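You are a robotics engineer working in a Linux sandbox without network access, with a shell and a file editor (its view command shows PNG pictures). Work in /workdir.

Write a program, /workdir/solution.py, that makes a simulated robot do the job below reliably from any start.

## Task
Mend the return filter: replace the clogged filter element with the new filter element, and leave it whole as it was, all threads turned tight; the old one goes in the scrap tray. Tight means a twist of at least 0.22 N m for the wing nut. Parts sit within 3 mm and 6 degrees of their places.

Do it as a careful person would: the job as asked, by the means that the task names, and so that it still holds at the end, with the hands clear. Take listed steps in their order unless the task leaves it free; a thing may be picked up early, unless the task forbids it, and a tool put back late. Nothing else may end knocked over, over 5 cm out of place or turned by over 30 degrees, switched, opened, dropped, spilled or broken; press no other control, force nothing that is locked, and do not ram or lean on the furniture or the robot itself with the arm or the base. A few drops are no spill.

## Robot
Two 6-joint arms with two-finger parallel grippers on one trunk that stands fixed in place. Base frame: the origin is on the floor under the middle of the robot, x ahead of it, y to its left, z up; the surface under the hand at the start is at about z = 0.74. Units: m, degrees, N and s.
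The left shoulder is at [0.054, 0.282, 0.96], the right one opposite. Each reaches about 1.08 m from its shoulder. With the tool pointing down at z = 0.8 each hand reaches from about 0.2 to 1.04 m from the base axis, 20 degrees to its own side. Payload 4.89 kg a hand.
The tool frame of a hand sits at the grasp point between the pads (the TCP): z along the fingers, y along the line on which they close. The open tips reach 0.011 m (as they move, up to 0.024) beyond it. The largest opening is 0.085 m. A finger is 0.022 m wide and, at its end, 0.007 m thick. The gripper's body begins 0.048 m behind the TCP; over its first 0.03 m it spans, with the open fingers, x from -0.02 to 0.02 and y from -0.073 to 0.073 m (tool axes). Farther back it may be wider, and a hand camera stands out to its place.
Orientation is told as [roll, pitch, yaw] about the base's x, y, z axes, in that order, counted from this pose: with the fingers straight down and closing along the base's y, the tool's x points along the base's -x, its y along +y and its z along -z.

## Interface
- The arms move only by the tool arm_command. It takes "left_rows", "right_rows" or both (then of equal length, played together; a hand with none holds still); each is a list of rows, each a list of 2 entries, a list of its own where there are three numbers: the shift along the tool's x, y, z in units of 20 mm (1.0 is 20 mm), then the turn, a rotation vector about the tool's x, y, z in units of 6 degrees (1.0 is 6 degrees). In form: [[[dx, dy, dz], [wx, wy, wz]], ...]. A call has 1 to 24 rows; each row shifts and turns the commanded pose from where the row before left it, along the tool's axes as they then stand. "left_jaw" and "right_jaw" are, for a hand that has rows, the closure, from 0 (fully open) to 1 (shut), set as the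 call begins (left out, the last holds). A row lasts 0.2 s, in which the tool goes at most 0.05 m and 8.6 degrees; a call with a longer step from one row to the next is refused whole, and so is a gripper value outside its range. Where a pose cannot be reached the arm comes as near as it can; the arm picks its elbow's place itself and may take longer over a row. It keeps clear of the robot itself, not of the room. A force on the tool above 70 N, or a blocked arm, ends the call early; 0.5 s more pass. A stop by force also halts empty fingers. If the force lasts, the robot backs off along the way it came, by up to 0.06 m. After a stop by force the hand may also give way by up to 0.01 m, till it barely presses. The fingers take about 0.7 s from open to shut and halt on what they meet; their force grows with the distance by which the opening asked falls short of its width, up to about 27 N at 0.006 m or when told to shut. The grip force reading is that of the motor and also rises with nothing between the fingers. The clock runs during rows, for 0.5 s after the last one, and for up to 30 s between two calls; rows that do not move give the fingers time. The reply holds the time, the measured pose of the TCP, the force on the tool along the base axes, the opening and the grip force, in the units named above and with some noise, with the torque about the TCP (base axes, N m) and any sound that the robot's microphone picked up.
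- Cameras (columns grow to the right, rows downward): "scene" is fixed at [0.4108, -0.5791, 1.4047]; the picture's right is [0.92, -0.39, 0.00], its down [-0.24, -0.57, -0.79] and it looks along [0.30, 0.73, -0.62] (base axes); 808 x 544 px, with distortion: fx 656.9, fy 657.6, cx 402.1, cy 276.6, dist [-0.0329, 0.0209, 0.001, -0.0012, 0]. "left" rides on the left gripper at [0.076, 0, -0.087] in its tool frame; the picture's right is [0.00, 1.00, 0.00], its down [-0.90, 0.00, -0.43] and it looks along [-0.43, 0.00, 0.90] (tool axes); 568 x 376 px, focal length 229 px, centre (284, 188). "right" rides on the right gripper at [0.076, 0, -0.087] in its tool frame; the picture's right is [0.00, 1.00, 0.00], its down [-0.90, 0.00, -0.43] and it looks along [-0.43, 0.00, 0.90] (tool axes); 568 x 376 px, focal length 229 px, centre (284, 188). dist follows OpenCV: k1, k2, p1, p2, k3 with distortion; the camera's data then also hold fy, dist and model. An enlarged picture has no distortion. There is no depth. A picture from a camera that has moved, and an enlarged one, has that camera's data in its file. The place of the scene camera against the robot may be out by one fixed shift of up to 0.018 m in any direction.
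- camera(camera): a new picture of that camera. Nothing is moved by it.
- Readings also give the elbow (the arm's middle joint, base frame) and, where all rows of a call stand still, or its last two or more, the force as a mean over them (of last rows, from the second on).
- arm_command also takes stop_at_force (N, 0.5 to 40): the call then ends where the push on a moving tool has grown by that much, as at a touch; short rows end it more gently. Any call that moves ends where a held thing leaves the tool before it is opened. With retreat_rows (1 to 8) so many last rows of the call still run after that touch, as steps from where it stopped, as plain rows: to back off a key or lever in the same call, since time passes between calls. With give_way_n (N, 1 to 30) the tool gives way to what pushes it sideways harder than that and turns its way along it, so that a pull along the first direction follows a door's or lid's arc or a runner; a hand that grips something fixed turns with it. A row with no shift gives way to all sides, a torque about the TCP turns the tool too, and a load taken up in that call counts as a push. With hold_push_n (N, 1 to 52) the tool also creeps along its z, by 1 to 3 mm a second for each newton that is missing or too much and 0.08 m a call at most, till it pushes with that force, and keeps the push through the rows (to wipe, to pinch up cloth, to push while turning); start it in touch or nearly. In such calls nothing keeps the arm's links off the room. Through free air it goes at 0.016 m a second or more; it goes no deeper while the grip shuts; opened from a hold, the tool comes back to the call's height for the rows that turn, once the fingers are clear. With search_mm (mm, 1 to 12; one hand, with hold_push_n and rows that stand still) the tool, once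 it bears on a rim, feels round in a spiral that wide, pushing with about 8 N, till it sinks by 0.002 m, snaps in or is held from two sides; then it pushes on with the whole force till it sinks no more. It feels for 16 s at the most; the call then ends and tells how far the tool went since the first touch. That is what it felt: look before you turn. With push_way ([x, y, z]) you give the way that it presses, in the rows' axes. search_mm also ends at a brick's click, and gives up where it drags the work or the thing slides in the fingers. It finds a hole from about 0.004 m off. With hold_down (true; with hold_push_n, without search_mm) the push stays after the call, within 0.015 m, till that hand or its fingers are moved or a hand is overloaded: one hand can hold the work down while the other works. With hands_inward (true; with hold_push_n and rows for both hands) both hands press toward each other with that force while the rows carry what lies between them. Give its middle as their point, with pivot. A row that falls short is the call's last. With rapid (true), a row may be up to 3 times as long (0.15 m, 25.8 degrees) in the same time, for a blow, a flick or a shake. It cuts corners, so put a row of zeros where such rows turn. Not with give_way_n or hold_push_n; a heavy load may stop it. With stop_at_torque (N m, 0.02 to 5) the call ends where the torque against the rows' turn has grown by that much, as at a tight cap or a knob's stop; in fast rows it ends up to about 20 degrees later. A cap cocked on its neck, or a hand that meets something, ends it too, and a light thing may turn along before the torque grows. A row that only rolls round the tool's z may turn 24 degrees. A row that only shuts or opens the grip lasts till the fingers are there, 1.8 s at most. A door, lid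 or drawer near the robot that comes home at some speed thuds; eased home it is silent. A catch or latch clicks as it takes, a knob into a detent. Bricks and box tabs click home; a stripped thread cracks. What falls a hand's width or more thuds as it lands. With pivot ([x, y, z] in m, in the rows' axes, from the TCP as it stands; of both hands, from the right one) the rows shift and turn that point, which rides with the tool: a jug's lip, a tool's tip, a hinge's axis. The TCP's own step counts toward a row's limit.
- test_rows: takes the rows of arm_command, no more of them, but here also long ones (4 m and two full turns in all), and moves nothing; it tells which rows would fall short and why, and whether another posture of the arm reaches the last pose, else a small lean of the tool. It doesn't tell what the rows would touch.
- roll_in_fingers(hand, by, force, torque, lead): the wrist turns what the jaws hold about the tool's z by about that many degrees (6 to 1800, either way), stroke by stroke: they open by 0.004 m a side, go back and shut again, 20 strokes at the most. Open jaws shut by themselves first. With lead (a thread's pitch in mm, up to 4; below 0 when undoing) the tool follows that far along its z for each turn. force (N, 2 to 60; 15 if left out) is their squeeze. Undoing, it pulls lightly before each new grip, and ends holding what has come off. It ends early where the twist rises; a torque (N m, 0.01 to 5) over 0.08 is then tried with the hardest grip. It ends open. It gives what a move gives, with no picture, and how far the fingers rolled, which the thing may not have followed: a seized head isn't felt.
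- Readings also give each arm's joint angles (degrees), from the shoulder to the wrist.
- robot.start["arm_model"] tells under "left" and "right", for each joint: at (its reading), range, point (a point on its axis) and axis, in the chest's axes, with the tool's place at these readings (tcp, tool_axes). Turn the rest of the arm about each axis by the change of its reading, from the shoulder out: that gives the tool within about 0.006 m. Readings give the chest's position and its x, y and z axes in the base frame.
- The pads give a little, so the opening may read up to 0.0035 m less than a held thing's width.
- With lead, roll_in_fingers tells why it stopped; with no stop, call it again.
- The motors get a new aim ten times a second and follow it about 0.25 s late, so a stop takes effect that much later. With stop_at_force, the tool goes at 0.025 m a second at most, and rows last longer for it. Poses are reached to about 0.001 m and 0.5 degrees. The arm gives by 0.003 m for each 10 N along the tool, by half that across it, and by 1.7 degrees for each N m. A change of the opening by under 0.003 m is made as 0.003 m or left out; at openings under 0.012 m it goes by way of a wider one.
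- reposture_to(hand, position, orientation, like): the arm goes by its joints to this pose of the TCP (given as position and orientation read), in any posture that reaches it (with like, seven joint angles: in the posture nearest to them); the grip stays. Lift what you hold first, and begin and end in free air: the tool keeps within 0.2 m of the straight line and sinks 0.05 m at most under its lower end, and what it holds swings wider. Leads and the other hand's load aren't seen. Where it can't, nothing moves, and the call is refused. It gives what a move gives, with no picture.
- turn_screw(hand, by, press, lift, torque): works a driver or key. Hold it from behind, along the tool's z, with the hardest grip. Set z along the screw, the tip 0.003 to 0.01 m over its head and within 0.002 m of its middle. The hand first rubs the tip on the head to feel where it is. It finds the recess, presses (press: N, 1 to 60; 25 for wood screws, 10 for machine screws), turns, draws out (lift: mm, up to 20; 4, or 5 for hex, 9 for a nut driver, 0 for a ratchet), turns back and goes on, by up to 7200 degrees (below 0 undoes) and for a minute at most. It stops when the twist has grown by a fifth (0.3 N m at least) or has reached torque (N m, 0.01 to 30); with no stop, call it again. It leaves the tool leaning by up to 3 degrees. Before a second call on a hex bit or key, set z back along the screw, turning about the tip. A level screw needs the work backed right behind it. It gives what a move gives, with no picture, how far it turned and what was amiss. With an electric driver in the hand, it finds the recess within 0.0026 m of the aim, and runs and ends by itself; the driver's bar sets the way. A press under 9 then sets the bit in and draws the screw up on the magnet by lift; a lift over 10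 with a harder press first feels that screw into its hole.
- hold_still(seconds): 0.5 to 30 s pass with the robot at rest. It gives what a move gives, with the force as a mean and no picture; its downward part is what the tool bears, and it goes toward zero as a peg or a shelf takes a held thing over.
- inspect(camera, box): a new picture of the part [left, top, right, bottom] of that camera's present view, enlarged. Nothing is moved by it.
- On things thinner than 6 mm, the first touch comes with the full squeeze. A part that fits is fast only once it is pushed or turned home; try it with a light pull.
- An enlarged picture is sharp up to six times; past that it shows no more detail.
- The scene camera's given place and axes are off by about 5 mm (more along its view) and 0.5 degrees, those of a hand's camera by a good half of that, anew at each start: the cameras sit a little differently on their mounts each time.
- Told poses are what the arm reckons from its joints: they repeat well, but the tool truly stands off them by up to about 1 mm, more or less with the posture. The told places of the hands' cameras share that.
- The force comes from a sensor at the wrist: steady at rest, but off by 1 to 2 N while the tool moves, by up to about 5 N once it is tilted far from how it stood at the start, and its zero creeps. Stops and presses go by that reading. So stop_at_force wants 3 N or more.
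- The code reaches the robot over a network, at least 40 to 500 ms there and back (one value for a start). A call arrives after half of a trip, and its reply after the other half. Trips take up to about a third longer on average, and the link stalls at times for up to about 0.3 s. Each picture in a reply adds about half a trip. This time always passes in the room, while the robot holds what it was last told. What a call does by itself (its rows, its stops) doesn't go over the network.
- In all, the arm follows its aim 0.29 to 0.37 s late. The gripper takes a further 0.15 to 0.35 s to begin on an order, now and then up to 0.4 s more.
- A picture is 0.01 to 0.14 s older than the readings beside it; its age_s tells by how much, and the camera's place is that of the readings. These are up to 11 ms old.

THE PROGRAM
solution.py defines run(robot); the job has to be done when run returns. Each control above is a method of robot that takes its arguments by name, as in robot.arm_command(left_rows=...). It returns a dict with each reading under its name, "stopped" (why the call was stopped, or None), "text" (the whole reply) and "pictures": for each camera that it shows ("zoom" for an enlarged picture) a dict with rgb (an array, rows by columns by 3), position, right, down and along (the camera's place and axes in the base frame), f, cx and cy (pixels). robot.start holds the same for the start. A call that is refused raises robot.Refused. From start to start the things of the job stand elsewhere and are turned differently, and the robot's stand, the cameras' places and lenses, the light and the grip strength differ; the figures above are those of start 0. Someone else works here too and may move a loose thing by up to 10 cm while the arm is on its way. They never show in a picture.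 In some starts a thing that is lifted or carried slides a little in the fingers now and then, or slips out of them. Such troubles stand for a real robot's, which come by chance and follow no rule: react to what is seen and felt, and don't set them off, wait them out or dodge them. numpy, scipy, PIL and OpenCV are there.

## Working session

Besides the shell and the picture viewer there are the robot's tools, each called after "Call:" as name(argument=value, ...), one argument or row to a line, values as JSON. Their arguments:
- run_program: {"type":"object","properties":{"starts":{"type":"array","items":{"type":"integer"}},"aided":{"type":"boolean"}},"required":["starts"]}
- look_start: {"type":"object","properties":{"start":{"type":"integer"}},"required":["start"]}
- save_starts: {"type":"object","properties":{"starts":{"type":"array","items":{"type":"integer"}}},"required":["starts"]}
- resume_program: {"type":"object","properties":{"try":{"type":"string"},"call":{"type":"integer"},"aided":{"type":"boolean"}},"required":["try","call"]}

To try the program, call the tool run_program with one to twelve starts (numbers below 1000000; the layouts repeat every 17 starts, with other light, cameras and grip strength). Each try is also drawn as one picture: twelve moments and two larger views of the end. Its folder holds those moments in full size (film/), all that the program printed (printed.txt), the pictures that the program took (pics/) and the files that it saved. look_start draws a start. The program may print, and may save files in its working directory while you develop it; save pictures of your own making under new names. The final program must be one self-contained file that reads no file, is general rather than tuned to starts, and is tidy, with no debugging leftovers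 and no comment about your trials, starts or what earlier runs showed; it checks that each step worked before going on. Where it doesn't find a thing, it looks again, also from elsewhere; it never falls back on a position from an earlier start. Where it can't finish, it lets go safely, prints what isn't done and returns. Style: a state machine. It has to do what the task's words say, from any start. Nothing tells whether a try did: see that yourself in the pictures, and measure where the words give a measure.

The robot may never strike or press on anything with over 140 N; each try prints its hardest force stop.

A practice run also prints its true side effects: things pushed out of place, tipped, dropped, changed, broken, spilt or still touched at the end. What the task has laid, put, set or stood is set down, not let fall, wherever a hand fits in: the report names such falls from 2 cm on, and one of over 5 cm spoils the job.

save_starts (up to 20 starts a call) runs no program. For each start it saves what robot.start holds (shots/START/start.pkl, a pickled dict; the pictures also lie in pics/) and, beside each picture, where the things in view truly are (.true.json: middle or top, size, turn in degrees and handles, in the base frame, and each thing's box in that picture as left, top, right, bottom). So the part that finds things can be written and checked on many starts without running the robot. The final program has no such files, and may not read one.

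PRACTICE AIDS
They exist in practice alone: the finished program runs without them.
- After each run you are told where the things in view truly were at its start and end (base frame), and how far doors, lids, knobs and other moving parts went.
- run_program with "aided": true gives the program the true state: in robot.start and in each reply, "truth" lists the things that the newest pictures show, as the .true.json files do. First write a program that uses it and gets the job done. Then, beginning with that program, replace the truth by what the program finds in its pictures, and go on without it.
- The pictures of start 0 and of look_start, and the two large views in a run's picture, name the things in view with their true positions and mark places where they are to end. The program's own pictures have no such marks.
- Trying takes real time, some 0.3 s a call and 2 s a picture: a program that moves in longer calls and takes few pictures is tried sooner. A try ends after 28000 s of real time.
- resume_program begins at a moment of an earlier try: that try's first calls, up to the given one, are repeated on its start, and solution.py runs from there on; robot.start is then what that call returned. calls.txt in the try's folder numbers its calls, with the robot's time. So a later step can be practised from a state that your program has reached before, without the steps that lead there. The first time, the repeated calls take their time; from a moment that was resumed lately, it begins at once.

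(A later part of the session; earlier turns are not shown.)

Call:
run_program(
  starts=[0,1,2,3,5,7,12,13],
  aided=true,
)

```text
start 0: the program ran to its end; ended at 1102 s after 775 calls; force stops 0; side effects: none; picture: runs/018_start0/film.png
truly, at the start (base frame, m): new filter element middle [0.828, 0.149, 0.762], turned 99.0 degrees; filter housing middle [0.685, 0.04, 0.82], turned -90.0 degrees; sealing collar middle [0.685, 0.04, 0.866], turned -90.0 degrees; wing nut middle [0.685, 0.04, 0.879], turned -90.0 degrees; filter scrap top [0.725, -0.185, 0.744], turned -90.0 degrees; scrap tray middle [0.725, -0.185, 0.757], turned -90.0 degrees; filter head middle [0.685, 0.04, 0.814], turned -90.0 degrees
truly, at the end (base frame, m): new filter element middle [0.685, 0.039, 0.807], turned 98.0 degrees; bypass disc middle [0.685, 0.039, 0.833], turned -89.0 degrees; magnet ring middle [0.685, 0.039, 0.841], turned -89.0 degrees; element spring middle [0.686, 0.039, 0.851], turned -89.0 degrees; filter housing middle [0.685, 0.039, 0.82], turned -91.0 degrees; sealing collar middle [0.685, 0.04, 0.866], turned -91.0 degrees; wing nut middle [0.685, 0.04, 0.879], turned -50.0 degrees; clogged filter element middle [0.727, -0.191, 0.766], turned -133.0 degrees; filter scrap top [0.726, -0.191, 0.744], turned -88.0 degrees; scrap tray middle [0.726, -0.191, 0.757], turned -88.0 degrees
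UNDO: the wing nut slipped out
RESCUE: the fingers didn't close on the wing nut
RESCUE: the fingers didn't close on the wing nut
STRIP: the element spring slipped out
SCRAP: the clogged filter element slipped out
BUILD: the filter housing isn't where it was
The filter is mended, and the clogged element is in the scrap tray.

start 1: the program ran to its end; ended at 943 s after 546 calls; force stops 0; side effects: filter spring on the floor; picture: runs/018_start1/film.png
truly, at the start (base frame, m): new filter element middle [0.707, 0.223, 0.762], turned -97.0 degrees; filter housing middle [0.835, 0.09, 0.82], turned -90.0 degrees; sealing collar middle [0.835, 0.09, 0.866], turned -90.0 degrees; wing nut middle [0.835, 0.09, 0.879], turned -90.0 degrees; filter scrap top [0.875, -0.135, 0.744], turned -90.0 degrees
truly, at the end (base frame, m): new filter element middle [0.835, 0.09, 0.807], turned -97.0 degrees; bypass disc middle [0.836, 0.09, 0.833], turned -90.0 degrees; magnet ring middle [0.835, 0.09, 0.841], turned -88.0 degrees; filter housing middle [0.84, 0.229, 0.783], turned -90.0 degrees; sealing collar middle [0.709, 0.09, 0.743], turned -90.0 degrees; wing nut middle [0.76, -0.02, 0.749], turned 90.0 degrees; clogged filter element middle [0.87, -0.132, 0.766], turned -90.0 degrees; filter scrap top [0.875, -0.135, 0.744], turned -90.0 degrees
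STRIP: the magnet ring slipped out
BUILD: the element spring slipped out
SEARCH: the element spring is nowhere to be seen
Not done: the element spring isn't in its place.
Not done: the filter housing isn't in its place.
Not done: the sealing collar isn't in its place.
Not done: the wing nut isn't in its place.
Not done: the wing nut hasn't been tightened.

start 2: the program ran to its end; ended at 788 s after 490 calls; force stops 0; side effects: none; picture: runs/018_start2/film.png
truly, at the start (base frame, m): new filter element middle [0.833, 0.162, 0.762], turned -88.0 degrees; filter housing middle [0.835, 0.04, 0.82], turned -90.0 degrees; sealing collar middle [0.835, 0.04, 0.866], turned -90.0 degrees; wing nut middle [0.835, 0.04, 0.879], turned -90.0 degrees; filter scrap top [0.875, -0.185, 0.744], turned -90.0 degrees
truly, at the end (base frame, m): new filter element middle [0.833, 0.162, 0.762], turned -88.0 degrees; bypass disc middle [0.836, 0.039, 0.833], turned -104.0 degrees; magnet ring middle [0.836, 0.039, 0.841], turned -124.0 degrees; element spring middle [0.772, 0.053, 0.749], turned 180.0 degrees; filter housing middle [0.73, -0.051, 0.783], turned -90.0 degrees; sealing collar middle [0.71, 0.039, 0.743], turned -90.0 degrees; wing nut middle [0.561, -0.051, 0.749], turned -159.0 degrees; clogged filter element middle [0.836, 0.039, 0.807], turned -89.0 degrees; filter scrap top [0.875, -0.185, 0.744], turned -90.0 degrees
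UNDO: the wing nut slipped out
RESCUE: the left arm was stopped in row 1 (left hand): the held thing left the tool; the commanded pose is now the measured one
STRIP: the filter housing slipped out
STRIP: the element spring slipped out
RESCUE: the fingers didn't close on the element spring
RESCUE: the fingers didn't close on the element spring
RESCUE: the fingers didn't close on the element spring
RESCUE: the fingers didn't close on the element spring
RESCUE: the fingers didn't close on the element spring
RESCUE: the fingers didn't close on the element spring
SEARCH: the element spring can't be gripped where it is
Not done: the clogged filter element isn't in the scrap tray.
Not done: the new filter element isn't in its place.
Not done: the element spring isn't in its place.
Not done: the filter housing isn't in its place.
Not done: the sealing collar isn't in its place.
Not done: the wing nut isn't in its place.
Not done: the wing nut hasn't been tightened.

start 3: the program ran to its end; ended at 779 s after 498 calls; force stops 0; side effects: none; picture: runs/018_start3/film.png
truly, at the start (base frame, m): new filter element middle [0.802, 0.306, 0.762], turned -41.0 degrees; filter housing middle [0.835, 0.09, 0.82], turned -90.0 degrees; sealing collar middle [0.835, 0.09, 0.866], turned -90.0 degrees; wing nut middle [0.835, 0.09, 0.879], turned -90.0 degrees; filter scrap top [0.875, -0.135, 0.744], turned -90.0 degrees
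truly, at the end (base frame, m): new filter element middle [0.805, 0.19, 0.762], turned 15.0 degrees; bypass disc middle [0.64, 0.03, 0.744], turned -90.0 degrees; magnet ring middle [0.66, 0.12, 0.744], turned -90.0 degrees; element spring middle [0.699, 0.019, 0.746], turned -90.0 degrees; filter housing middle [0.732, 0.19, 0.783], turned -91.0 degrees; sealing collar middle [0.709, 0.09, 0.743], turned -90.0 degrees; wing nut middle [0.76, -0.02, 0.749], turned 89.0 degrees; clogged filter element middle [0.87, -0.135, 0.766], turned -89.0 degrees; filter scrap top [0.875, -0.135, 0.744], turned -90.0 degrees
SCRAP: the clogged filter element slipped out
SCRAP: the clogged filter element slipped out
BUILD: the new filter element slipped out
RESCUE: the fingers didn't close on the new filter element
RESCUE: the fingers didn't close on the new filter element
RESCUE: the fingers didn't close on the new filter element
RESCUE: the fingers didn't close on the new filter element
RESCUE: the fingers didn't close on the new filter element
RESCUE: the fingers didn't close on the new filter element
SEARCH: the new filter element can't be gripped where it is
Not done: the new filter element isn't in its place.
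Not done: the bypass disc isn't in its place.
Not done: the magnet ring isn't in its place.
Not done: the element spring isn't in its place.
Not done: the filter housing isn't in its place.
Not done: the sealing collar isn't in its place.
Not done: the wing nut isn't in its place.
Not done: the wing nut hasn't been tightened.

start 5: the program ran to its end; ended at 803 s after 613 calls; force stops 0; side effects: none; picture: runs/018_start5/film.png
truly, at the start (base frame, m): new filter element middle [0.646, 0.044, 0.762], turned 147.0 degrees; filter housing middle [0.735, -0.01, 0.82], turned -90.0 degrees; sealing collar middle [0.735, -0.01, 0.866], turned -90.0 degrees; wing nut middle [0.735, -0.01, 0.879], turned -90.0 degrees; filter scrap top [0.775, -0.235, 0.744], turned -90.0 degrees; scrap tray middle [0.775, -0.235, 0.757], turned -90.0 degrees; filter head middle [0.735, -0.01, 0.814], turned -90.0 degrees
truly, at the end (base frame, m): new filter element middle [0.735, -0.01, 0.807], turned 145.0 degrees; filter housing middle [0.735, -0.01, 0.82], turned -90.0 degrees; sealing collar middle [0.735, -0.01, 0.866], turned -91.0 degrees; wing nut middle [0.735, -0.01, 0.879], turned 84.0 degrees; clogged filter element middle [0.775, -0.237, 0.766], turned -92.0 degrees; filter scrap top [0.775, -0.235, 0.744], turned -90.0 degrees; scrap tray middle [0.775, -0.235, 0.757], turned -90.0 degrees
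SCRAP: the clogged filter element slipped out
BUILD: the new filter element is no longer where it was
The filter is mended, and the clogged element is in the scrap tray.

start 7: the program ran to its end; ended at 708 s after 313 calls; force stops 0; side effects: none; picture: runs/018_start7/film.png
truly, at the start (base frame, m): new filter element middle [0.864, 0.283, 0.762], turned 127.0 degrees; filter housing middle [0.785, 0.14, 0.82], turned -90.0 degrees; sealing collar middle [0.785, 0.14, 0.866], turned -90.0 degrees; wing nut middle [0.785, 0.14, 0.879], turned -90.0 degrees; filter scrap top [0.825, -0.085, 0.744], turned -90.0 degrees
truly, at the end (base frame, m): new filter element middle [0.864, 0.283, 0.762], turned 127.0 degrees; magnet ring middle [0.784, 0.14, 0.841], turned -96.0 degrees; element spring middle [0.784, 0.141, 0.851], turned -85.0 degrees; filter housing middle [0.778, 0.144, 0.841], turned -87.0 degrees; sealing collar middle [0.66, 0.141, 0.743], turned -90.0 degrees; wing nut middle [0.73, 0.022, 0.749], turned 90.0 degrees; clogged filter element middle [0.785, 0.14, 0.807], turned -92.0 degrees; filter scrap top [0.825, -0.085, 0.744], turned -90.0 degrees
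STRIP: the filter housing slipped out
SEARCH: the filter housing is nowhere to be seen
Not done: the clogged filter element isn't in the scrap tray.
Not done: the new filter element isn't in its place.
Not done: the filter housing isn't in its place.
Not done: the sealing collar isn't in its place.
Not done: the wing nut isn't in its place.
Not done: the wing nut hasn't been tightened.

start 12: the program ran to its end; ended at 847 s after 609 calls; force stops 0; side effects: none; picture: runs/018_start12/film.png
truly, at the start (base frame, m): new filter element middle [0.834, 0.232, 0.762], turned 61.0 degrees; filter housing middle [0.785, 0.04, 0.82], turned -90.0 degrees; sealing collar middle [0.785, 0.04, 0.866], turned -90.0 degrees; wing nut middle [0.785, 0.04, 0.879], turned -90.0 degrees; filter scrap top [0.825, -0.185, 0.744], turned -90.0 degrees; scrap tray middle [0.825, -0.185, 0.757], turned -90.0 degrees
truly, at the end (base frame, m): new filter element middle [0.785, 0.039, 0.807], turned 60.0 degrees; magnet ring middle [0.785, 0.039, 0.841], turned -90.0 degrees; element spring middle [0.786, 0.039, 0.851], turned -90.0 degrees; filter housing middle [0.785, 0.039, 0.82], turned -89.0 degrees; sealing collar middle [0.785, 0.039, 0.866], turned -89.0 degrees; wing nut middle [0.785, 0.04, 0.879], turned 77.0 degrees; clogged filter element middle [0.822, -0.182, 0.766], turned -87.0 degrees; filter scrap top [0.825, -0.185, 0.744], turned -90.0 degrees
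UNDO: the wing nut slipped out
STRIP: the sealing collar slipped out
STRIP: the element spring slipped out
The filter is mended, and the clogged element is in the scrap tray.

start 13: the program ran to its end; ended at 1136 s after 693 calls; force stops 0; side effects: none; picture: runs/018_start13/film.png
truly, at the start (base frame, m): new filter element middle [0.678, 0.148, 0.762], turned 86.0 degrees; filter housing middle [0.785, 0.14, 0.82], turned -90.0 degrees; sealing collar middle [0.785, 0.14, 0.866], turned -90.0 degrees; wing nut middle [0.785, 0.14, 0.879], turned -90.0 degrees; filter scrap top [0.825, -0.085, 0.744], turned -90.0 degrees
truly, at the end (base frame, m): new filter element middle [0.785, 0.14, 0.807], turned 83.0 degrees; bypass disc middle [0.785, 0.14, 0.833], turned -90.0 degrees; magnet ring middle [0.785, 0.14, 0.841], turned -90.0 degrees; element spring middle [0.785, 0.139, 0.851], turned -84.0 degrees; filter housing middle [0.785, 0.14, 0.82], turned -90.0 degrees; sealing collar middle [0.785, 0.14, 0.866], turned -90.0 degrees; wing nut middle [0.785, 0.14, 0.879], turned -98.0 degrees; clogged filter element middle [0.825, -0.085, 0.766], turned -90.0 degrees; filter scrap top [0.825, -0.085, 0.744], turned -90.0 degrees
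SCRAP: the clogged filter element slipped out
BUILD: the new filter element slipped out
BUILD: the element spring slipped out
The filter is mended, and the clogged element is in the scrap tray.
```

```bash
cd /workdir && n=$(grep -n "DROP new" runs/018_start3/log.txt | head -1 | cut -d: -f1); sed -n "$n,\$p" runs/018_start3/log.txt | cut -c1-230 | head -110
```

```text
!! DROP new filter element [0.8269 0.1524 0.8811]
347 t=518 l n2 d=[ -4.  -26.9 -19.9] w=[0. 0. 0.] ft_jaw=0.46 p=[0.8314, 0.126, 0.9523] o=[0.0, 0.2, -0.1] F=[0.6, 0.5, 0.3] Tz=-0.02 op=0.0465 g=0.0  heard: thud
348 t=520 l n3 d=[0 0 0] w=[0 0 0] p=[0.8314, 0.126, 0.9523] o=[0.0, 0.2, -0.1] F=[0.4, 0.8, 0.4] Tz=-0.01 op=0.0465 g=0.2  
349 t=521 l n1 d=[0 0 0] w=[0 0 0] ft_jaw=1.00 p=[0.8314, 0.126, 0.9523] o=[0.0, 0.2, -0.1] F=[0.4, 0.6, 0.3] Tz=-0.02 op=0.0 g=23.2  
!! SETBACK carry the new filter element slipped out
>> recover
350 t=524 l n0 d=0 w=0 econds=2.00 p=[0.8314, 0.126, 0.9523] o=[0.0, 0.2, -0.1] F=[0.3, 1.0, 0.3] Tz=-0.01 op=0.0 g=23.3  
351 t=526 l n1 d=[0 0 0] w=[0 0 0] ft_jaw=0.24 p=[0.8314, 0.126, 0.9523] o=[0.0, 0.2, -0.1] F=[0.5, 0.9, -0.1] Tz=-0.01 op=0.0648 g=0.1  
>> search
>> look_round left new filter element
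352 t=527 l n3 d=[  0.    0.  -92.7] w=[0. 0. 0.] p=[0.8315, 0.1258, 1.0444] o=[0.0, 0.2, -0.1] F=[0.4, 0.7, 0.2] Tz=-0.01 op=0.0648 g=0.0  
353 t=529 l n3 d=[-37.4  13.6  -0.3] w=[0. 0. 0.] p=[0.8687, 0.1391, 1.0453] o=[0.0, 0.2, -0.1] F=[0.6, 0.3, 1.4] Tz=-0.02 op=0.0648 g=0.2  
354 camera z65 
      odd_places [[0.806, 0.202]]
355 inspect z66 [211, 0, 451, 158]
      POSE element z66 span=0.05 score=0.75 m=[0.808  0.1904 0.7623] ax=[-0.26  0.97  0.  ] 1.3s T e=[ 0 -1  0] tilt 90 yaw 14.0
356 t=532 l n1 d=[0.  0.  0.1] w=[0. 0. 0.] p=[0.8687, 0.139, 1.0453] o=[0.0, 0.2, -0.1] F=[0.5, 0.6, 0.6] Tz=-0.02 op=0.0648 g=0.0  
357 t=533 l n2 d=[-15.5  51.1   0.1] w=[0. 0. 0.] p=[0.8844, 0.1904, 1.0447] o=[-0.1, 0.2, -0.1] F=[0.4, 0.0, -0.5] Tz=0.0 op=0.0648 g=0.0  
358 inspect z67 [215, 29, 353, 121]
      POSE element z67 span=0.012 score=0.79 m=[0.8077 0.1904 0.7623] ax=[-0.26  0.97  0.  ] 0.5s T e=[ 0 -1  0] tilt 90 yaw 14.0
359 t=536 l n8 d=[ 65.8 -32.2  -0.1] w=[ 0.   0.  59.7] p=[0.8074, 0.1904, 1.0453] o=[-0.3, 0.2, -60.0] F=[0.6, 0.5, 0.3] Tz=-0.02 op=0.0648 g=0.0  
360 t=538 l n4 d=[  0.   0. 117.] w=[-0.3 -0.2 -0.3] p=[0.808, 0.1905, 0.9285] o=[0.0, -0.1, -59.4] F=[0.4, 0.5, 0.5] Tz=-0.01 op=0.0648 g=0.1  
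361 inspect z68 [218, 107, 349, 194]
      POSE element z68 span=0.0025 score=0.81 m=[0.8083 0.191  0.7623] ax=[-0.26  0.97  0.  ] 0.4s T e=[0 0 0] tilt 90 yaw 14.0
>> rescue
362 t=540 l n3 d=[-0.   0.7  0.3] w=[  0.    0.  -59.7] p=[0.808, 0.1905, 0.9285] o=[0.1, -0.2, 0.5] F=[0.5, 0.5, 0.4] Tz=-0.01 op=0.0648 g=0.0  
>> grope left new filter element
363 t=541 l n1 d=[0 0 0] w=[0 0 0] ft_jaw=0.24 p=[0.808, 0.1905, 0.9286] o=[0.1, -0.2, 0.2] F=[0.0, 1.1, 0.3] Tz=-0.01 op=0.0648 g=0.0  
364 t=543 l n5 d=[ 1.8 -3.8  0.2] w=[   0.    0. -105.] p=[0.8094, 0.1868, 0.9283] o=[-0.2, 0.0, 105.3] F=[0.6, 0.7, 0.1] Tz=-0.01 op=0.0648 g=0.0  
365 t=544 l n1 d=[ 0.2  0.  15.1] w=[0. 0. 0.] p=[0.8096, 0.1862, 0.9135] o=[-0.3, 0.0, 105.1] F=[0.9, 0.8, -0.2] Tz=0.0 op=0.0648 g=0.1  
366 t=549 l n24 d=[ 0.   0.  70.9] w=[0. 0. 0.] _force=4.00 p=[0.8097, 0.1859, 0.8411] o=[-0.3, 0.1, 105.1] F=[0.6, 1.1, 0.1] Tz=0.0 op=0.0648 g=0.1  
367 t=551 l n22 d=[ 0.  0. 65.] w=[0. 0. 0.] _force=4.00 p=[0.81, 0.1863, 0.8369] o=[-0.1, 0.0, 105.1] F=[0.8, 0.6, 1.2] Tz=-0.02 op=0.0648 g=0.8 STOP stopped in row 4 (left hand): the force on the tool changed by as much as was a
368 t=552 l n20 d=[ 0.   0.  59.6] w=[0. 0. 0.] _force=4.00 p=[0.81, 0.1863, 0.837] o=[-0.2, 0.0, 105.1] F=[0.3, 0.6, 1.2] Tz=0.0 op=0.0648 g=0.3 STOP stopped in row 3 (left hand): the force on the tool changed by as much as was a
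369 t=553 l n1 d=[ 0.   0.  -5.1] w=[0. 0. 0.] p=[0.81, 0.1861, 0.8424] o=[-0.3, 0.1, 105.1] F=[0.1, 0.8, 0.0] Tz=-0.02 op=0.0648 g=0.0  
370 t=555 l n1 d=[0 0 0] w=[0 0 0] ft_jaw=1.00 p=[0.81, 0.1861, 0.8423] o=[-0.3, 0.1, 105.1] F=[0.2, 0.6, 0.4] Tz=-0.02 op=0.0 g=29.2  
!! SETBACK grope the fingers didn't close on the new filter element
>> recover
371 t=558 l n0 d=0 w=0 econds=2.00 p=[0.81, 0.1861, 0.8423] o=[-0.3, 0.1, 105.1] F=[0.2, 0.8, 0.1] Tz=-0.02 op=0.0 g=29.5  
372 t=560 l n1 d=[0 0 0] w=[0 0 0] ft_jaw=0.35 p=[0.8099, 0.186, 0.8423] o=[-0.3, 0.1, 105.1] F=[0.0, 0.9, 0.3] Tz=-0.02 op=0.0555 g=0.1  
373 t=561 l n3 d=[  0.    0.  -85.7] w=[0. 0. 0.] p=[0.8095, 0.186, 0.9273] o=[-0.2, 0.1, 105.1] F=[0.1, 0.7, -0.5] Tz=-0.02 op=0.0555 g=0.0  
>> search
>> look_round left new filter element
374 t=562 l n4 d=[   0.     0.  -117.3] w=[0. 0. 0.] p=[0.8089, 0.1868, 1.0445] o=[-0.3, 0.1, 105.1] F=[0.1, 0.4, -0.1] Tz=-0.02 op=0.0555 g=0.1  
375 t=566 l n14 d=[-39.5 -52.1  -0.3] w=[  0.   0. 105.] p=[0.8844, 0.1909, 1.0449] o=[-0.3, -0.2, 0.3] F=[-0.1, 1.3, -0.5] Tz=0.0 op=0.0555 g=0.1  
376 camera z68 
      odd_places [[0.804, 0.198]]
377 inspect z69 [175, 0, 408, 154]
      POSE element z69 span=0.05 score=0.78 m=[0.8074 0.1902 0.7623] ax=[-0.26  0.97  0.  ] 1.3s T e=[-1 -1  0] tilt 90 yaw 14.0
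378 t=569 l n1 d=[ 0.  0. -0.] w=[0. 0. 0.] p=[0.8843, 0.1909, 1.0449] o=[-0.3, -0.2, 0.4] F=[-0.2, 1.0, -0.3] Tz=-0.01 op=0.0555 g=0.1  
379 t=570 l n1 d=[ 0.7 -0.8 -0. ] w=[0. 0. 0.] p=[0.8835, 0.1905, 1.045] o=[-0.3, -0.2, 0.4] F=[0.4, 0.9, -0.2] Tz=-0.01 op=0.0555 g=0.0  
380 inspect z70 [217, 29, 354, 119]
      POSE element z70 span=0.012 score=0.81 m=[0.8075 0.1906 0.7623] ax=[-0.26  0.97  0.  ] 0.5s T e=[-1  0  0] tilt 90 yaw 14.0
381 t=574 l n8 d=[ 65.6 -31.7   0. ] w=[ 0.   0.  59.7] p=[0.8073, 0.1899, 1.0443] o=[0.0, -0.2, -59.3] F=[0.4, 0.4, -0.5] Tz=-0.01 op=0.0555 g=0.2  
382 t=575 l n4 d=[  0.   0. 117.] w=[0.  0.2 0.4] p=[0.8082, 0.19, 0.928] o=[0.2, -0.1, -59.7] F=[-0.1, 1.2, -0.3] Tz=-0.01 op=0.0555 g=0.0  
383 inspect z71 [218, 106, 349, 193]
      POSE element z71 span=0.0025 score=0.80 m=[0.808  0.1907 0.7623] ax=[-0.26  0.97  0.  ] 0.4s T e=[0 0 0] tilt 90 yaw 14.0
>> rescue
384 t=577 l n3 d=[ 0.3  0.6 -0.2] w=[  0.    0.  -59.7] p=[0.808, 0.1903, 0.9277] o=[0.4, 0.0, -0.2] F=[0.1, 0.9, 0.0] Tz=-0.01 op=0.0555 g=0.1  
>> grope left new filter element
385 t=579 l n1 d=[0 0 0] w=[0 0 0] ft_jaw=0.24 p=[0.808, 0.1901, 0.9287] o=[0.4, 0.0, -0.3] F=[0.7, 0.4, -0.2] Tz=-0.01 op=0.0648 g=0.1  
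386 t=580 l n4 d=[ 3.2  3.5 -0.1] w=[ 0.  0. 75.] p=[0.8067, 0.196, 0.9278] o=[0.1, 0.4, -75.5] F=[0.1, 0.7, 0.3] Tz=-0.01 op=0.0648 g=0.1  
387 t=581 l n1 d=[-0.1 -0.  15. ] w=[0. 0. 0.] p=[0.8067, 0.1958, 0.9134] o=[0.2, 0.4, -75.3] F=[0.0, 0.6, 0.6] Tz=0.0 op=0.0648 g=0.1  
388 t=587 l n24 d=[ 0.   0.  70.9] w=[0. 0. 0.] _force=4.00 p=[0.8072, 0.196, 0.8417] o=[0.2, 0.4, -75.3] F=[0.6, 0.2, 1.1] Tz=0.0 op=0.0645 g=0.0  
389 t=588 l n22 d=[ 0.  0. 65.] w=[0. 0. 0.] _force=4.00 p=[0.8072, 0.1961, 0.8372] o=[0.1, 0.4, -75.3] F=[0.1, 0.3, 1.1] Tz=-0.01 op=0.0648 g=0.1 STOP stopped in row 4 (left hand): the force on the tool changed by as much as was 
390 t=589 l n20 d=[ 0.   0.  59.9] w=[0. 0. 0.] _force=4.00 p=[0.8074, 0.1962, 0.8372] o=[0.1, 0.4, -75.3] F=[0.8, 0.1, 1.1] Tz=-0.02 op=0.0648 g=0.1 STOP stopped in row 3 (left hand): the force on the tool changed by as much as w
391 t=590 l n1 d=[ 0.   0.  -5.1] w=[0. 0. 0.] p=[0.8066, 0.196, 0.8417] o=[0.2, 0.4, -75.3] F=[0.2, 0.7, 0.0] Tz=-0.02 op=0.0648 g=0.0  
392 t=592 l n1 d=[0 0 0] w=[0 0 0] ft_jaw=1.00 p=[0.8066, 0.1958, 0.8419] o=[0.2, 0.4, -75.3] F=[-0.1, 0.3, 0.0] Tz=-0.03 op=0.0 g=28.4  
!! SETBACK grope the fingers didn't close on the new filter element
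>> recover
393 t=595 l n0 d=0 w=0 econds=2.00 p=[0.8066, 0.1958, 0.8419] o=[0.2, 0.4, -75.3] F=[-0.3, 0.7, 0.0] Tz=-0.03 op=0.0 g=28.4  
394 t=597 l n1 d=[0 0 0] w=[0 0 0] ft_jaw=0.35 p=[0.8066, 0.1958, 0.8419] o=[0.2, 0.4, -75.3] F=[0.1, 0.7, -0.1] Tz=-0.02 op=0.0552 g=0.1  
395 t=598 l n3 d=[  0.    0.  -86.1] w=[ 0.2 -0.4 -0.3] p=[0.8062, 0.1959, 0.9285] o=[0.0, -0.2, -74.8] F=[0.3, 0.8, 0.3] Tz=-0.02 op=0.0552 g=0.1  
>> search
>> look_round left new filter element
396 t=600 l n4 d=[   0.     0.  -116.8] w=[0. 0. 0.] p=[0.8072, 0.1962, 1.045] o=[0.0, -0.2, -74.8] F=[-0.4, 1.0, 0.0] Tz=-0.02 op=0.0552 g=0.1  
397 t=603 l n10 d=[-57.5  43.8   0. ] w=[  0.   0. -75.] p=[0.8841, 0.1915, 1.0456] o=[-0.2, -0.2, 0.1] F=[0.3, 0.8, 1.3] Tz=-0.02 op=0.0552 g=0.1  
398 camera z71 
      odd_places [[0.804, 0.198]]
399 inspect z72 [173, 0, 406, 153]
      POSE element z72 span=0.05 score=0.77 m=[0.8079 0.1905 0.7623] ax=[-0.26  0.97  0.  ] 0.9s T e=[ 0 -1  0] tilt 90 yaw 14.0
400 t=605 l n1 d=[0.  0.  0.3] w=[0. 0. 0.] p=[0.8842, 0.1917, 1.0451] o=[-0.2, -0.1, 0.0] F=[0.1, 0.3, 0.6] Tz=-0.02 op=0.0552 g=0.0  
401 t=606 l n1 d=[-0.  -0.8  0. ] w=[0. 0. 0.] p=[0.8839, 0.1904, 1.0451] o=[-0.2, -0.1, 0.0] F=[0.3, 0.7, 0.3] Tz=-0.02 op=0.0552 g=0.0  
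402 inspect z73 [217, 29, 353, 120]
      POSE element z73 span=0.012 score=0.77 m=[0.8075 0.1905 0.7623] ax=[-0.26  0.97  0.  ] 0.4s T e=[-1 -1  0] tilt 90 yaw 14.0
403 t=609 l n8 d=[ 65.9 -32.2   0. ] w=[ 0.   0.  59.6] p=[0.8074, 0.1903, 1.0447] o=[-0.3, 0.0, -59.5] F=[0.7, 0.4, 0.2] Tz=-0.01 op=0.0552 g=0.0  
404 t=611 l n4 d=[  0.   0. 117.] w=[0. 0. 0.] p=[0.8076, 0.1901, 0.9279] o=[-0.4, 0.0, -59.4] F=[0.1, 0.6, 1.2] Tz=-0.02 op=0.0552 g=0.0  
405 inspect z74 [220, 107, 351, 194]
      POSE element z74 span=0.0025 score=0.79 m=[0.8085 0.1906 0.7623] ax=[-0.26  0.97  0.  ] 0.4s T e=[0 0 0] tilt 90 yaw 14.0
>> rescue
406 t=613 l n3 d=[-0.5  0.8 -0.1] w=[  0.    0.  -59.6] p=[0.8079, 0.19, 0.9283] o=[-0.3, 0.0, 0.4] F=[-0.6, 1.0, 1.0] Tz=-0.01 op=0.0552 g=0.1  
>> grope left new filter element
407 t=614 l n1 d=[0 0 0] w=[0 0 0] ft_jaw=0.24 p=[0.8089, 0.1901, 0.9274] o=[-0.3, 0.1, 0.3] F=[-0.4, 1.2, 0.5] Tz=-0.02 op=0.0651 g=0.1  
408 t=616 l n5 d=[ 1.7 -3.9  0.1] w=[   0.    0. -105.] p=[0.8105, 0.1857, 0.928] o=[0.1, 0.4, 105.4] F=[-0.1, 1.3, 0.0] Tz=-0.02 op=0.0651 g=0.1  
409 t=617 l n1 d=[-0.1  0.2 15. ] w=[0. 0. 0.] p=[0.8096, 0.1854, 0.9134] o=[0.1, 0.4, 105.2] F=[0.7, 0.8, 0.5] Tz=0.0 op=0.0651 g=0.0  
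410 t=622 l n24 d=[ 0.   0.  70.9] w=[0. 0. 0.] _force=4.00 p=[0.8095, 0.1849, 0.8408] o=[0.1, 0.4, 105.2] F=[0.1, 0.9, 0.3] Tz=0.0 op=0.0651 g=0.1  
411 t=624 l n22 d=[ 0.  0. 65.] w=[0. 0. 0.] _force=4.00 p=[0.8095, 0.185, 0.8357] o=[0.2, 0.4, 105.2] F=[0.3, 0.9, 0.5] Tz=-0.01 op=0.0648 g=0.0 STOP stopped in row 4 (left hand): the force on the tool changed by as much as was a
412 t=628 l n20 d=[ 0.   0.  58.4] w=[0. 0. 0.] _force=4.00 p=[0.8104, 0.1845, 0.8039] o=[0.3, 0.4, 105.2] F=[0.5, 1.2, 0.7] Tz=-0.02 op=0.0651 g=0.5 STOP stopped in row 14 (left hand): the force on the tool changed by as much as 
413 t=629 l n9 d=[ 0.   0.  26.6] w=[0. 0. 0.] _force=4.00 p=[0.8102, 0.1848, 0.804] o=[0.2, 0.4, 105.2] F=[0.5, 1.0, 1.1] Tz=0.0 op=0.0651 g=0.1 STOP stopped in row 3 (left hand): the force on the tool changed by as much as was a
414 t=630 l n1 d=[ 0.   0.  -5.1] w=[0. 0. 0.] p=[0.8099, 0.1847, 0.809] o=[0.1, 0.4, 105.2] F=[0.2, 1.0, -0.6] Tz=-0.02 op=0.0651 g=0.1  
415 t=632 l n1 d=[0 0 0] w=[0 0 0] ft_jaw=1.00 p=[0.8099, 0.1847, 0.8089] o=[0.1, 0.4, 105.2] F=[0.3, 1.2, -0.3] Tz=-0.03 op=0.0 g=31.5  
!! SETBACK grope the fingers didn't close on the new filter element
>> recover
416 t=635 l n0 d=0 w=0 econds=2.00 p=[0.8099, 0.1847, 0.809] o=[0.1, 0.4, 105.2] F=[0.2, 1.3, -0.1] Tz=-0.02 op=0.0 g=31.2  
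417 t=636 l n1 d=[0 0 0] w=[0 0 0] ft_jaw=0.35 p=[0.8099, 0.1847, 0.8089] o=[0.1, 0.4, 105.2] F=[-0.1, 1.1, -0.2] Tz=-0.03 op=0.0552 g=0.0  
418 t=638 l n4 d=[   0.    0. -119.] w=[ 0.1 -0.4  0.2] p=[0.8101, 0.1849, 0.9281] o=[0.1, 0.0, 105.2] F=[0.5, 1.1, 0.3] Tz=-0.02 op=0.0552 g=0.1  
>> search
>> look_round left new filter element
419 t=640 l n4 d=[   0.    0. -117.] w=[0. 0. 0.] p=[0.81, 0.1852, 1.0447] o=[0.2, 0.0, 105.2] F=[-0.2, 1.2, -0.3] Tz=-0.02 op=0.0552 g=0.0  
420 t=643 l n14 d=[-40.  -51.2  -0.2] w=[  0.   0. 105.] p=[0.8846, 0.1908, 1.0445] o=[0.0, -0.2, -0.1] F=[-0.6, 1.0, 0.1] Tz=-0.02 op=0.0552 g=0.0  
421 camera z74 
```

```bash
cd /workdir && n=$(grep -n "DROP wing" runs/018_start2/log.txt | head -1 | cut -d: -f1); sed -n "$n,\$p" runs/018_start2/log.txt | cut -c1-210 | head -75; echo ------; n=$(grep -n "DROP filter hous" runs/018_start7/log.txt | head -1 | cut -d: -f1); sed -n "$n,\$p" runs/018_start7/log.txt | cut -c1-210 | head -36
```

```text
!! DROP wing nut [ 0.7838 -0.0046  0.8649]
121 t=177 l n4 d=[25.6 30.2 57.8] w=[0. 0. 0.] ft_jaw=0.78 p=[0.7527, -0.03, 0.8343] o=[0.0, -0.1, 89.9] F=[0.1, -0.5, 0.5] Tz=0.02 op=0.0182 g=0.0  heard: thud
122 t=178 l n3 d=[0 0 0] w=[0 0 0] p=[0.7528, -0.0299, 0.8343] o=[0.0, -0.1, 89.9] F=[0.3, -0.4, 0.5] Tz=0.01 op=0.0182 g=0.2  
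123 t=180 l n1 d=[0 0 0] w=[0 0 0] ft_jaw=1.00 p=[0.7528, -0.0299, 0.8343] o=[0.0, -0.1, 89.9] F=[0.0, -0.4, 0.3] Tz=0.02 op=0.0 g=23.3  
!! SETBACK carry the wing nut slipped out
>> recover
124 t=182 l n0 d=0 w=0 econds=2.00 p=[0.7528, -0.0299, 0.8343] o=[0.0, -0.1, 89.9] F=[0.1, -0.2, 0.4] Tz=0.01 op=0.0 g=23.6  
125 t=184 l n1 d=[0 0 0] w=[0 0 0] ft_jaw=0.56 p=[0.7528, -0.0299, 0.8343] o=[0.0, -0.1, 89.9] F=[0.2, -0.3, 0.5] Tz=0.02 op=0.0369 g=0.1  
126 t=185 l n3 d=[  0.    0.  -93.7] w=[0. 0. 0.] p=[0.7526, -0.0298, 0.9278] o=[0.0, 0.0, 89.9] F=[-0.1, 0.3, -0.1] Tz=-0.01 op=0.0369 g=0.0  
>> search
>> look_round left wing nut
127 t=187 l n4 d=[   0.     0.  -117.1] w=[0. 0. 0.] p=[0.753, -0.0301, 1.0444] o=[-0.1, 0.0, 89.9] F=[0.3, -0.2, 0.9] Tz=-0.01 op=0.0369 g=0.1  
128 t=190 l n12 d=[-27.5 -22.9  -0.3] w=[ 0.  0. 90.] p=[0.7991, -0.0122, 1.0454] o=[-0.2, 0.1, 0.0] F=[0.8, -0.4, -0.1] Tz=0.0 op=0.0369 g=0.0  
129 camera z23 
      odd_places []
130 inspect z24 [183, 35, 365, 155]
      POSE ing nut z24 span=0.05 score=0.37 m=[ 0.7902 -0.0147  0.7485] ax=[0.09 1.   0.  ] 1.3s T e=[214  28  -1] tilt 90 yaw -76.0
131 inspect z25 [177, 100, 369, 228]
      POSE ing nut z25 span=0.05 score=0.36 m=[ 0.8688 -0.0147  0.7485] ax=[-0.09  1.    0.  ] 4.5s T e=[293  28  -1] tilt 90 yaw -76.0
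132 inspect z26 [228, 64, 433, 200]
      POSE ing nut z26 span=0.05 score=0.36 m=[0.7878 0.0832 0.7485] ax=[1. 0. 0.] 4.6s T e=[212 126  -1] tilt 90 yaw -76.0
133 inspect z27 [223, 0, 432, 138]
      POSE ing nut z27 span=0.05 score=0.09 m=[0.7596 0.0449 0.7485] ax=[-0.34 -0.94  0.  ] 1.4s T e=[184  88  -1] tilt 90 yaw -76.0
134 inspect z28 [162, 0, 385, 147]
      POSE ing nut z28 span=0.05 score=0.21 m=[ 0.6592 -0.0521  0.7485] ax=[ 0.42 -0.91  0.  ] 1.1s T e=[83 -9 -1] tilt 90 yaw -76.0
135 inspect z29 [123, 0, 322, 131]
      POSE ing nut z29 span=0.05 score=0.17 m=[ 0.7334 -0.0615  0.7485] ax=[-0.94 -0.34  0.  ] 1.1s T e=[157 -18  -1] tilt 90 yaw -76.0
136 inspect z30 [141, 68, 312, 181]
      POSE ing nut z30 span=0.05 score=0.41 m=[ 0.8241 -0.1351  0.7485] ax=[ 0.87 -0.5   0.  ] 1.3s T e=[248 -92  -1] tilt 90 yaw -76.0
>> look_round left wing nut
137 t=208 l n1 d=[0.  0.  0.2] w=[0. 0. 0.] p=[0.7992, -0.0124, 1.0453] o=[-0.2, 0.0, 0.1] F=[0.7, -0.3, 0.1] Tz=0.0 op=0.0369 g=0.0  
138 t=209 l n4 d=[-42.7  83.2   0.1] w=[0. 0. 0.] p=[0.8414, 0.0713, 1.0449] o=[-0.2, 0.1, 0.1] F=[0.2, 0.0, -0.6] Tz=-0.02 op=0.0369 g=0.1  
139 camera z30 
      odd_places [[0.943, -0.296]]
140 inspect z31 [0, 130, 158, 234]
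      POSE ing nut z31 span=0.05 score=0.38 m=[ 0.9292 -0.257   0.7485] ax=[-0.64  0.77  0.  ] 3.3s T e=[ 353 -214   -1] tilt 90 yaw -76.0
141 inspect z32 [163, 65, 360, 195]
      POSE ing nut z32 span=0.05 score=0.43 m=[0.8571 0.0308 0.7975] ax=[0. 0. 1.] 4.1s T e=[281  74  48] tilt 90 yaw -76.0
142 inspect z33 [174, 126, 355, 246]
      POSE ing nut z33 span=0.05 score=0.35 m=[0.8924 0.0666 0.7485] ax=[0.64 0.77 0.  ] 4.2s T e=[316 110  -1] tilt 90 yaw -76.0
143 inspect z34 [222, 96, 411, 221]
      POSE ing nut z34 span=0.05 score=0.34 m=[0.8756 0.0905 0.7485] ax=[-0.71 -0.71  0.  ] 3.5s T e=[300 133  -1] tilt 90 yaw -76.0
144 inspect z35 [218, 25, 423, 161]
      POSE ing nut z35 span=0.05 score=0.37 m=[0.7921 0.0891 0.7485] ax=[ 0.77 -0.64  0.  ] 3.1s T e=[216 132  -1] tilt 90 yaw -76.0
145 inspect z36 [149, 0, 371, 147]
      POSE ing nut z36 span=0.05 score=0.31 m=[ 0.7716 -0.0038  0.7485] ax=[-1.  0.  0.] 2.3s T e=[196  39  -1] tilt 90 yaw -76.0
146 inspect z37 [84, 14, 317, 168]
      POSE ing nut z37 span=0.05 score=0.38 m=[ 0.789  -0.0096  0.7485] ax=[0.87 0.5  0.  ] 3.8s T e=[213  33  -1] tilt 90 yaw -76.0
147 inspect z38 [110, 91, 310, 224]
      POSE ing nut z38 span=0.05 score=0.41 m=[ 0.8571 -0.0204  0.7485] ax=[-0.09 -1.    0.  ] 4.9s T e=[281  23  -1] tilt 90 yaw -76.0
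148 t=241 l n1 d=[ 0.   0.  -0.1] w=[0. 0. 0.] p=[0.8415, 0.0713, 1.0448] o=[-0.2, 0.0, 0.1] F=[0.6, -0.1, -0.9] Tz=-0.01 op=0.0369 g=0.0  
149 t=242 l n3 d=[-0.5  0.3 -0.1] w=[0. 0. 0.] p=[0.8424, 0.071, 1.0446] o=[-0.2, 0.0, 0.1] F=[-0.2, -0.8, 0.2] Tz=0.01 op=0.0369 g=0.0  
150 inspect z39 [211, 113, 306, 176]
      POSE ing nut z39 span=0.012 score=0.41 m=[0.8561 0.0312 0.8005] ax=[0. 0. 1.] 0.9s T e=[280  74  51] tilt 90 yaw -76.0
>> look_round left wing nut
151 t=244 l n1 d=[ 0.3  0.1 -0.2] w=[0. 0. 0.] p=[0.8423, 0.071, 1.0446] o=[-0.2, 0.0, 0.1] F=[-0.4, -0.5, 0.1] Tz=0.01 op=0.0369 g=0.0  
152 t=246 l n6 d=[ 183.  -101.2   -0.1] w=[0. 0. 0.] p=[0.6592, -0.0295, 1.0451] o=[-0.1, -0.1, 0.1] F=[0.3, -0.5, -0.2] Tz=0.01 op=0.0369 g=0.0  
153 camera z39 
      odd_places [[0.512, 0.197], [0.513, -0.086], [0.575, -0.043]]
154 inspect z40 [179, 0, 375, 130]
      POSE ing nut z40 span=0.05 score=0.82 m=[ 0.5753 -0.0436  0.7485] ax=[0.97 0.26 0.  ] 0.9s T e=[-1 -1 -1] tilt 90 yaw -76.0
155 inspect z41 [130, 0, 361, 152]
      POSE ing nut z41 span=0.05 score=0.34 m=[ 0.5129 -0.0524  0.7485] ax=[1. 0. 0.] 0.8s T e=[-63  -9  -1] tilt 90 yaw -76.0
156 inspect z42 [334, 0, 566, 153]
      POSE ing nut z42 span=0.05 score=0.27 m=[0.517  0.2251 0.7485] ax=[ 0.64 -0.77  0.  ] 1.2s T e=[-59 268  -1] tilt 90 yaw -76.0
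157 t=251 l n1 d=[0.  0.  0.1] w=[0. 0. 0.] p=[0.6591, -0.0297, 1.0453] o=[-0.2, 0.0, 0.1] F=[0.7, 0.1, 0.2] Tz=0.01 op=0.0369 g=0.1  
158 t=252 l n1 d=[  7.5 -14.    0.1] w=[0. 0. 0.] p=[0.6519, -0.0437, 1.0453] o=[-0.1, 0.0, 0.1] F=[-0.4, -0.1, -0.1] Tz=0.01 op=0.0369 g=0.0  
159 inspect z43 [233, 41, 339, 111]
      POSE ing nut z43 span=0.012 score=0.81 m=[ 0.5758 -0.044   0.7485] ax=[0.97 0.26 0.  ] 0.6s T e=[ 0 -1 -1] tilt 90 yaw -76.0
160 t=255 l n3 d=[75.4  6.8  0.1] w=[  0.    0.  -16.2] p=[0.5754, -0.0443, 1.0449] o=[0.0, 0.2, 16.4] F=[0.3, -0.3, 0.5] Tz=0.01 op=0.0369 g=0.0  
161 t=256 l n4 d=[  0.   0. 117.] w=[0. 0. 0.] p=[0.5754, -0.0447, 0.9282] o=[0.0, 0.2, 16.3] F=[0.9, -0.5, -0.2] Tz=0.01 op=0.0369 g=0.0  
162 inspect z44 [239, 117, 334, 180]
      POSE ing nut z44 span=0.0025 score=0.74 m=[ 0.5762 -0.043   0.7485] ax=[0.94 0.34 0.  ] 0.4s T e=[ 0  0 -1] tilt 90 yaw -76.0
>> rescue
163 t=258 l n3 d=[-1.   1.3  0.1] w=[ 0.   0.  16.2] p=[0.5759, -0.0429, 0.9282] o=[-0.1, 0.1, 0.1] F=[0.1, 0.6, 0.0] Tz=0.0 op=0.0369 g=0.0  
------
!! DROP filter housing [0.7786 0.152  0.9184]
162 t=286 l n2 d=[13.5 25.2  0. ] w=[0. 0. 0.] ft_jaw=0.29 p=[0.7649, 0.1774, 0.9906] o=[-0.2, -0.1, -0.2] F=[0.5, 0.3, 0.1] Tz=0.0 op=0.06 g=0.1  
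163 t=288 l n3 d=[0 0 0] w=[0 0 0] p=[0.7642, 0.1779, 0.9908] o=[-0.2, -0.1, -0.2] F=[0.7, 0.5, 0.6] Tz=-0.01 op=0.06 g=0.0  
164 t=290 l n1 d=[0 0 0] w=[0 0 0] ft_jaw=1.00 p=[0.7642, 0.178, 0.9908] o=[-0.2, -0.1, -0.2] F=[0.7, 0.5, 0.3] Tz=-0.01 op=0.0 g=27.7  
!! SETBACK carry the filter housing slipped out
>> recover
165 t=293 l n0 d=0 w=0 econds=2.00 p=[0.7642, 0.178, 0.9908] o=[-0.2, -0.1, -0.2] F=[0.9, 0.5, 0.5] Tz=-0.01 op=0.0 g=28.3  
166 t=295 l n1 d=[0 0 0] w=[0 0 0] ft_jaw=0.07 p=[0.7642, 0.178, 0.9908] o=[-0.2, -0.1, -0.2] F=[0.8, 0.7, 0.5] Tz=0.0 op=0.079 g=0.0  
>> search
>> look_round left filter housing
167 t=297 l n2 d=[  0.    0.  -54.2] w=[0. 0. 0.] p=[0.7649, 0.1775, 1.0447] o=[-0.2, -0.1, -0.2] F=[0.6, 0.3, -0.4] Tz=0.0 op=0.079 g=0.0  
168 t=298 l n3 d=[-76.    0.2  -0.1] w=[0. 0. 0.] p=[0.8404, 0.178, 1.0452] o=[-0.2, -0.1, -0.2] F=[0.6, 0.5, 0.8] Tz=0.01 op=0.079 g=0.0  
169 camera z29 
      odd_places [[0.974, 0.165]]
170 inspect z30 [180, 126, 376, 255]
      POSE housing z30 span=0.05 score=0.44 m=[0.9898 0.1998 0.7694] ax=[-0.17  0.98  0.  ] 2.1s T e=[212  56 -72] tilt 16 yaw -87.0
171 inspect z31 [129, 0, 441, 206]
      POSE housing z31 span=0.05 score=0.61 m=[0.7692 0.1442 0.8365] ax=[0. 0. 1.] 3.3s T e=[-9  0 -4] tilt 16 yaw -87.0
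172 inspect z32 [141, 49, 429, 239]
      POSE housing z32 span=0.05 score=0.16 m=[0.8637 0.1711 0.7694] ax=[0. 1. 0.] 4.0s T e=[ 86  27 -72] tilt 16 yaw -87.0
173 inspect z33 [197, 4, 485, 195]
      POSE housing z33 span=0.05 score=0.21 m=[0.7769 0.2324 0.7694] ax=[-1.  0.  0.] 2.5s T e=[ -1  88 -72] tilt 16 yaw -87.0
174 inspect z34 [163, 0, 536, 246]
      POSE housing z34 span=0.05 score=0.17 m=[0.7651 0.2324 0.7694] ax=[1. 0. 0.] 2.8s T e=[-13  88 -72] tilt 16 yaw -87.0
175 inspect z35 [70, 0, 500, 284]
      POSE housing z35 span=0.05 score=0.17 m=[0.693  0.1742 0.7694] ax=[-1.  0.  0.] 2.8s T e=[-85  30 -72] tilt 16 yaw -87.0
176 inspect z36 [0, 0, 454, 300]
      POSE housing z36 span=0.05 score=0.16 m=[0.7027 0.1167 0.7694] ax=[-0. -1.  0.] 4.5s T e=[-75 -27 -72] tilt 16 yaw -87.0
177 inspect z37 [51, 0, 381, 218]
      POSE housing z37 span=0.05 score=0.17 m=[0.8075 0.0542 0.7694] ax=[ 0.09 -1.    0.  ] 4.8s T e=[ 29 -90 -72] tilt 16 yaw -87.0
178 t=332 l n1 d=[0.  0.  0.1] w=[0. 0. 0.] p=[0.8404, 0.1782, 1.0449] o=[-0.2, -0.1, -0.2] F=[0.3, 0.7, 0.2] Tz=0.01 op=0.079 g=0.1  
179 t=333 l n1 d=[ -5.1 -33.9  -0. ] w=[0. 0. 0.] p=[0.8455, 0.1441, 1.0446] o=[-0.2, -0.1, -0.2] F=[0.4, 0.6, 0.8] Tz=0.0 op=0.079 g=0.1  
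180 inspect z38 [168, 0, 410, 160]
      POSE housing z38 span=0.012 score=0.54 m=[0.7686 0.1511 0.8335] ax=[0. 0. 1.] 2.1s T e=[-9  7 -7] tilt 16 yaw -87.0
181 t=338 l n3 d=[77.   0.9 -0.1] w=[ 0.   0.  13.5] p=[0.7687, 0.1514, 1.0446] o=[0.0, -0.2, -13.7] F=[0.5, 0.3, -0.1] Tz=0.0 op=0.079 g=0.0  
182 t=340 l n4 d=[  0.   0. 117.] w=[0. 0. 0.] p=[0.7688, 0.1511, 0.9286] o=[0.0, -0.1, -13.7] F=[0.2, 0.3, 0.4] Tz=0.01 op=0.079 g=0.1  
```

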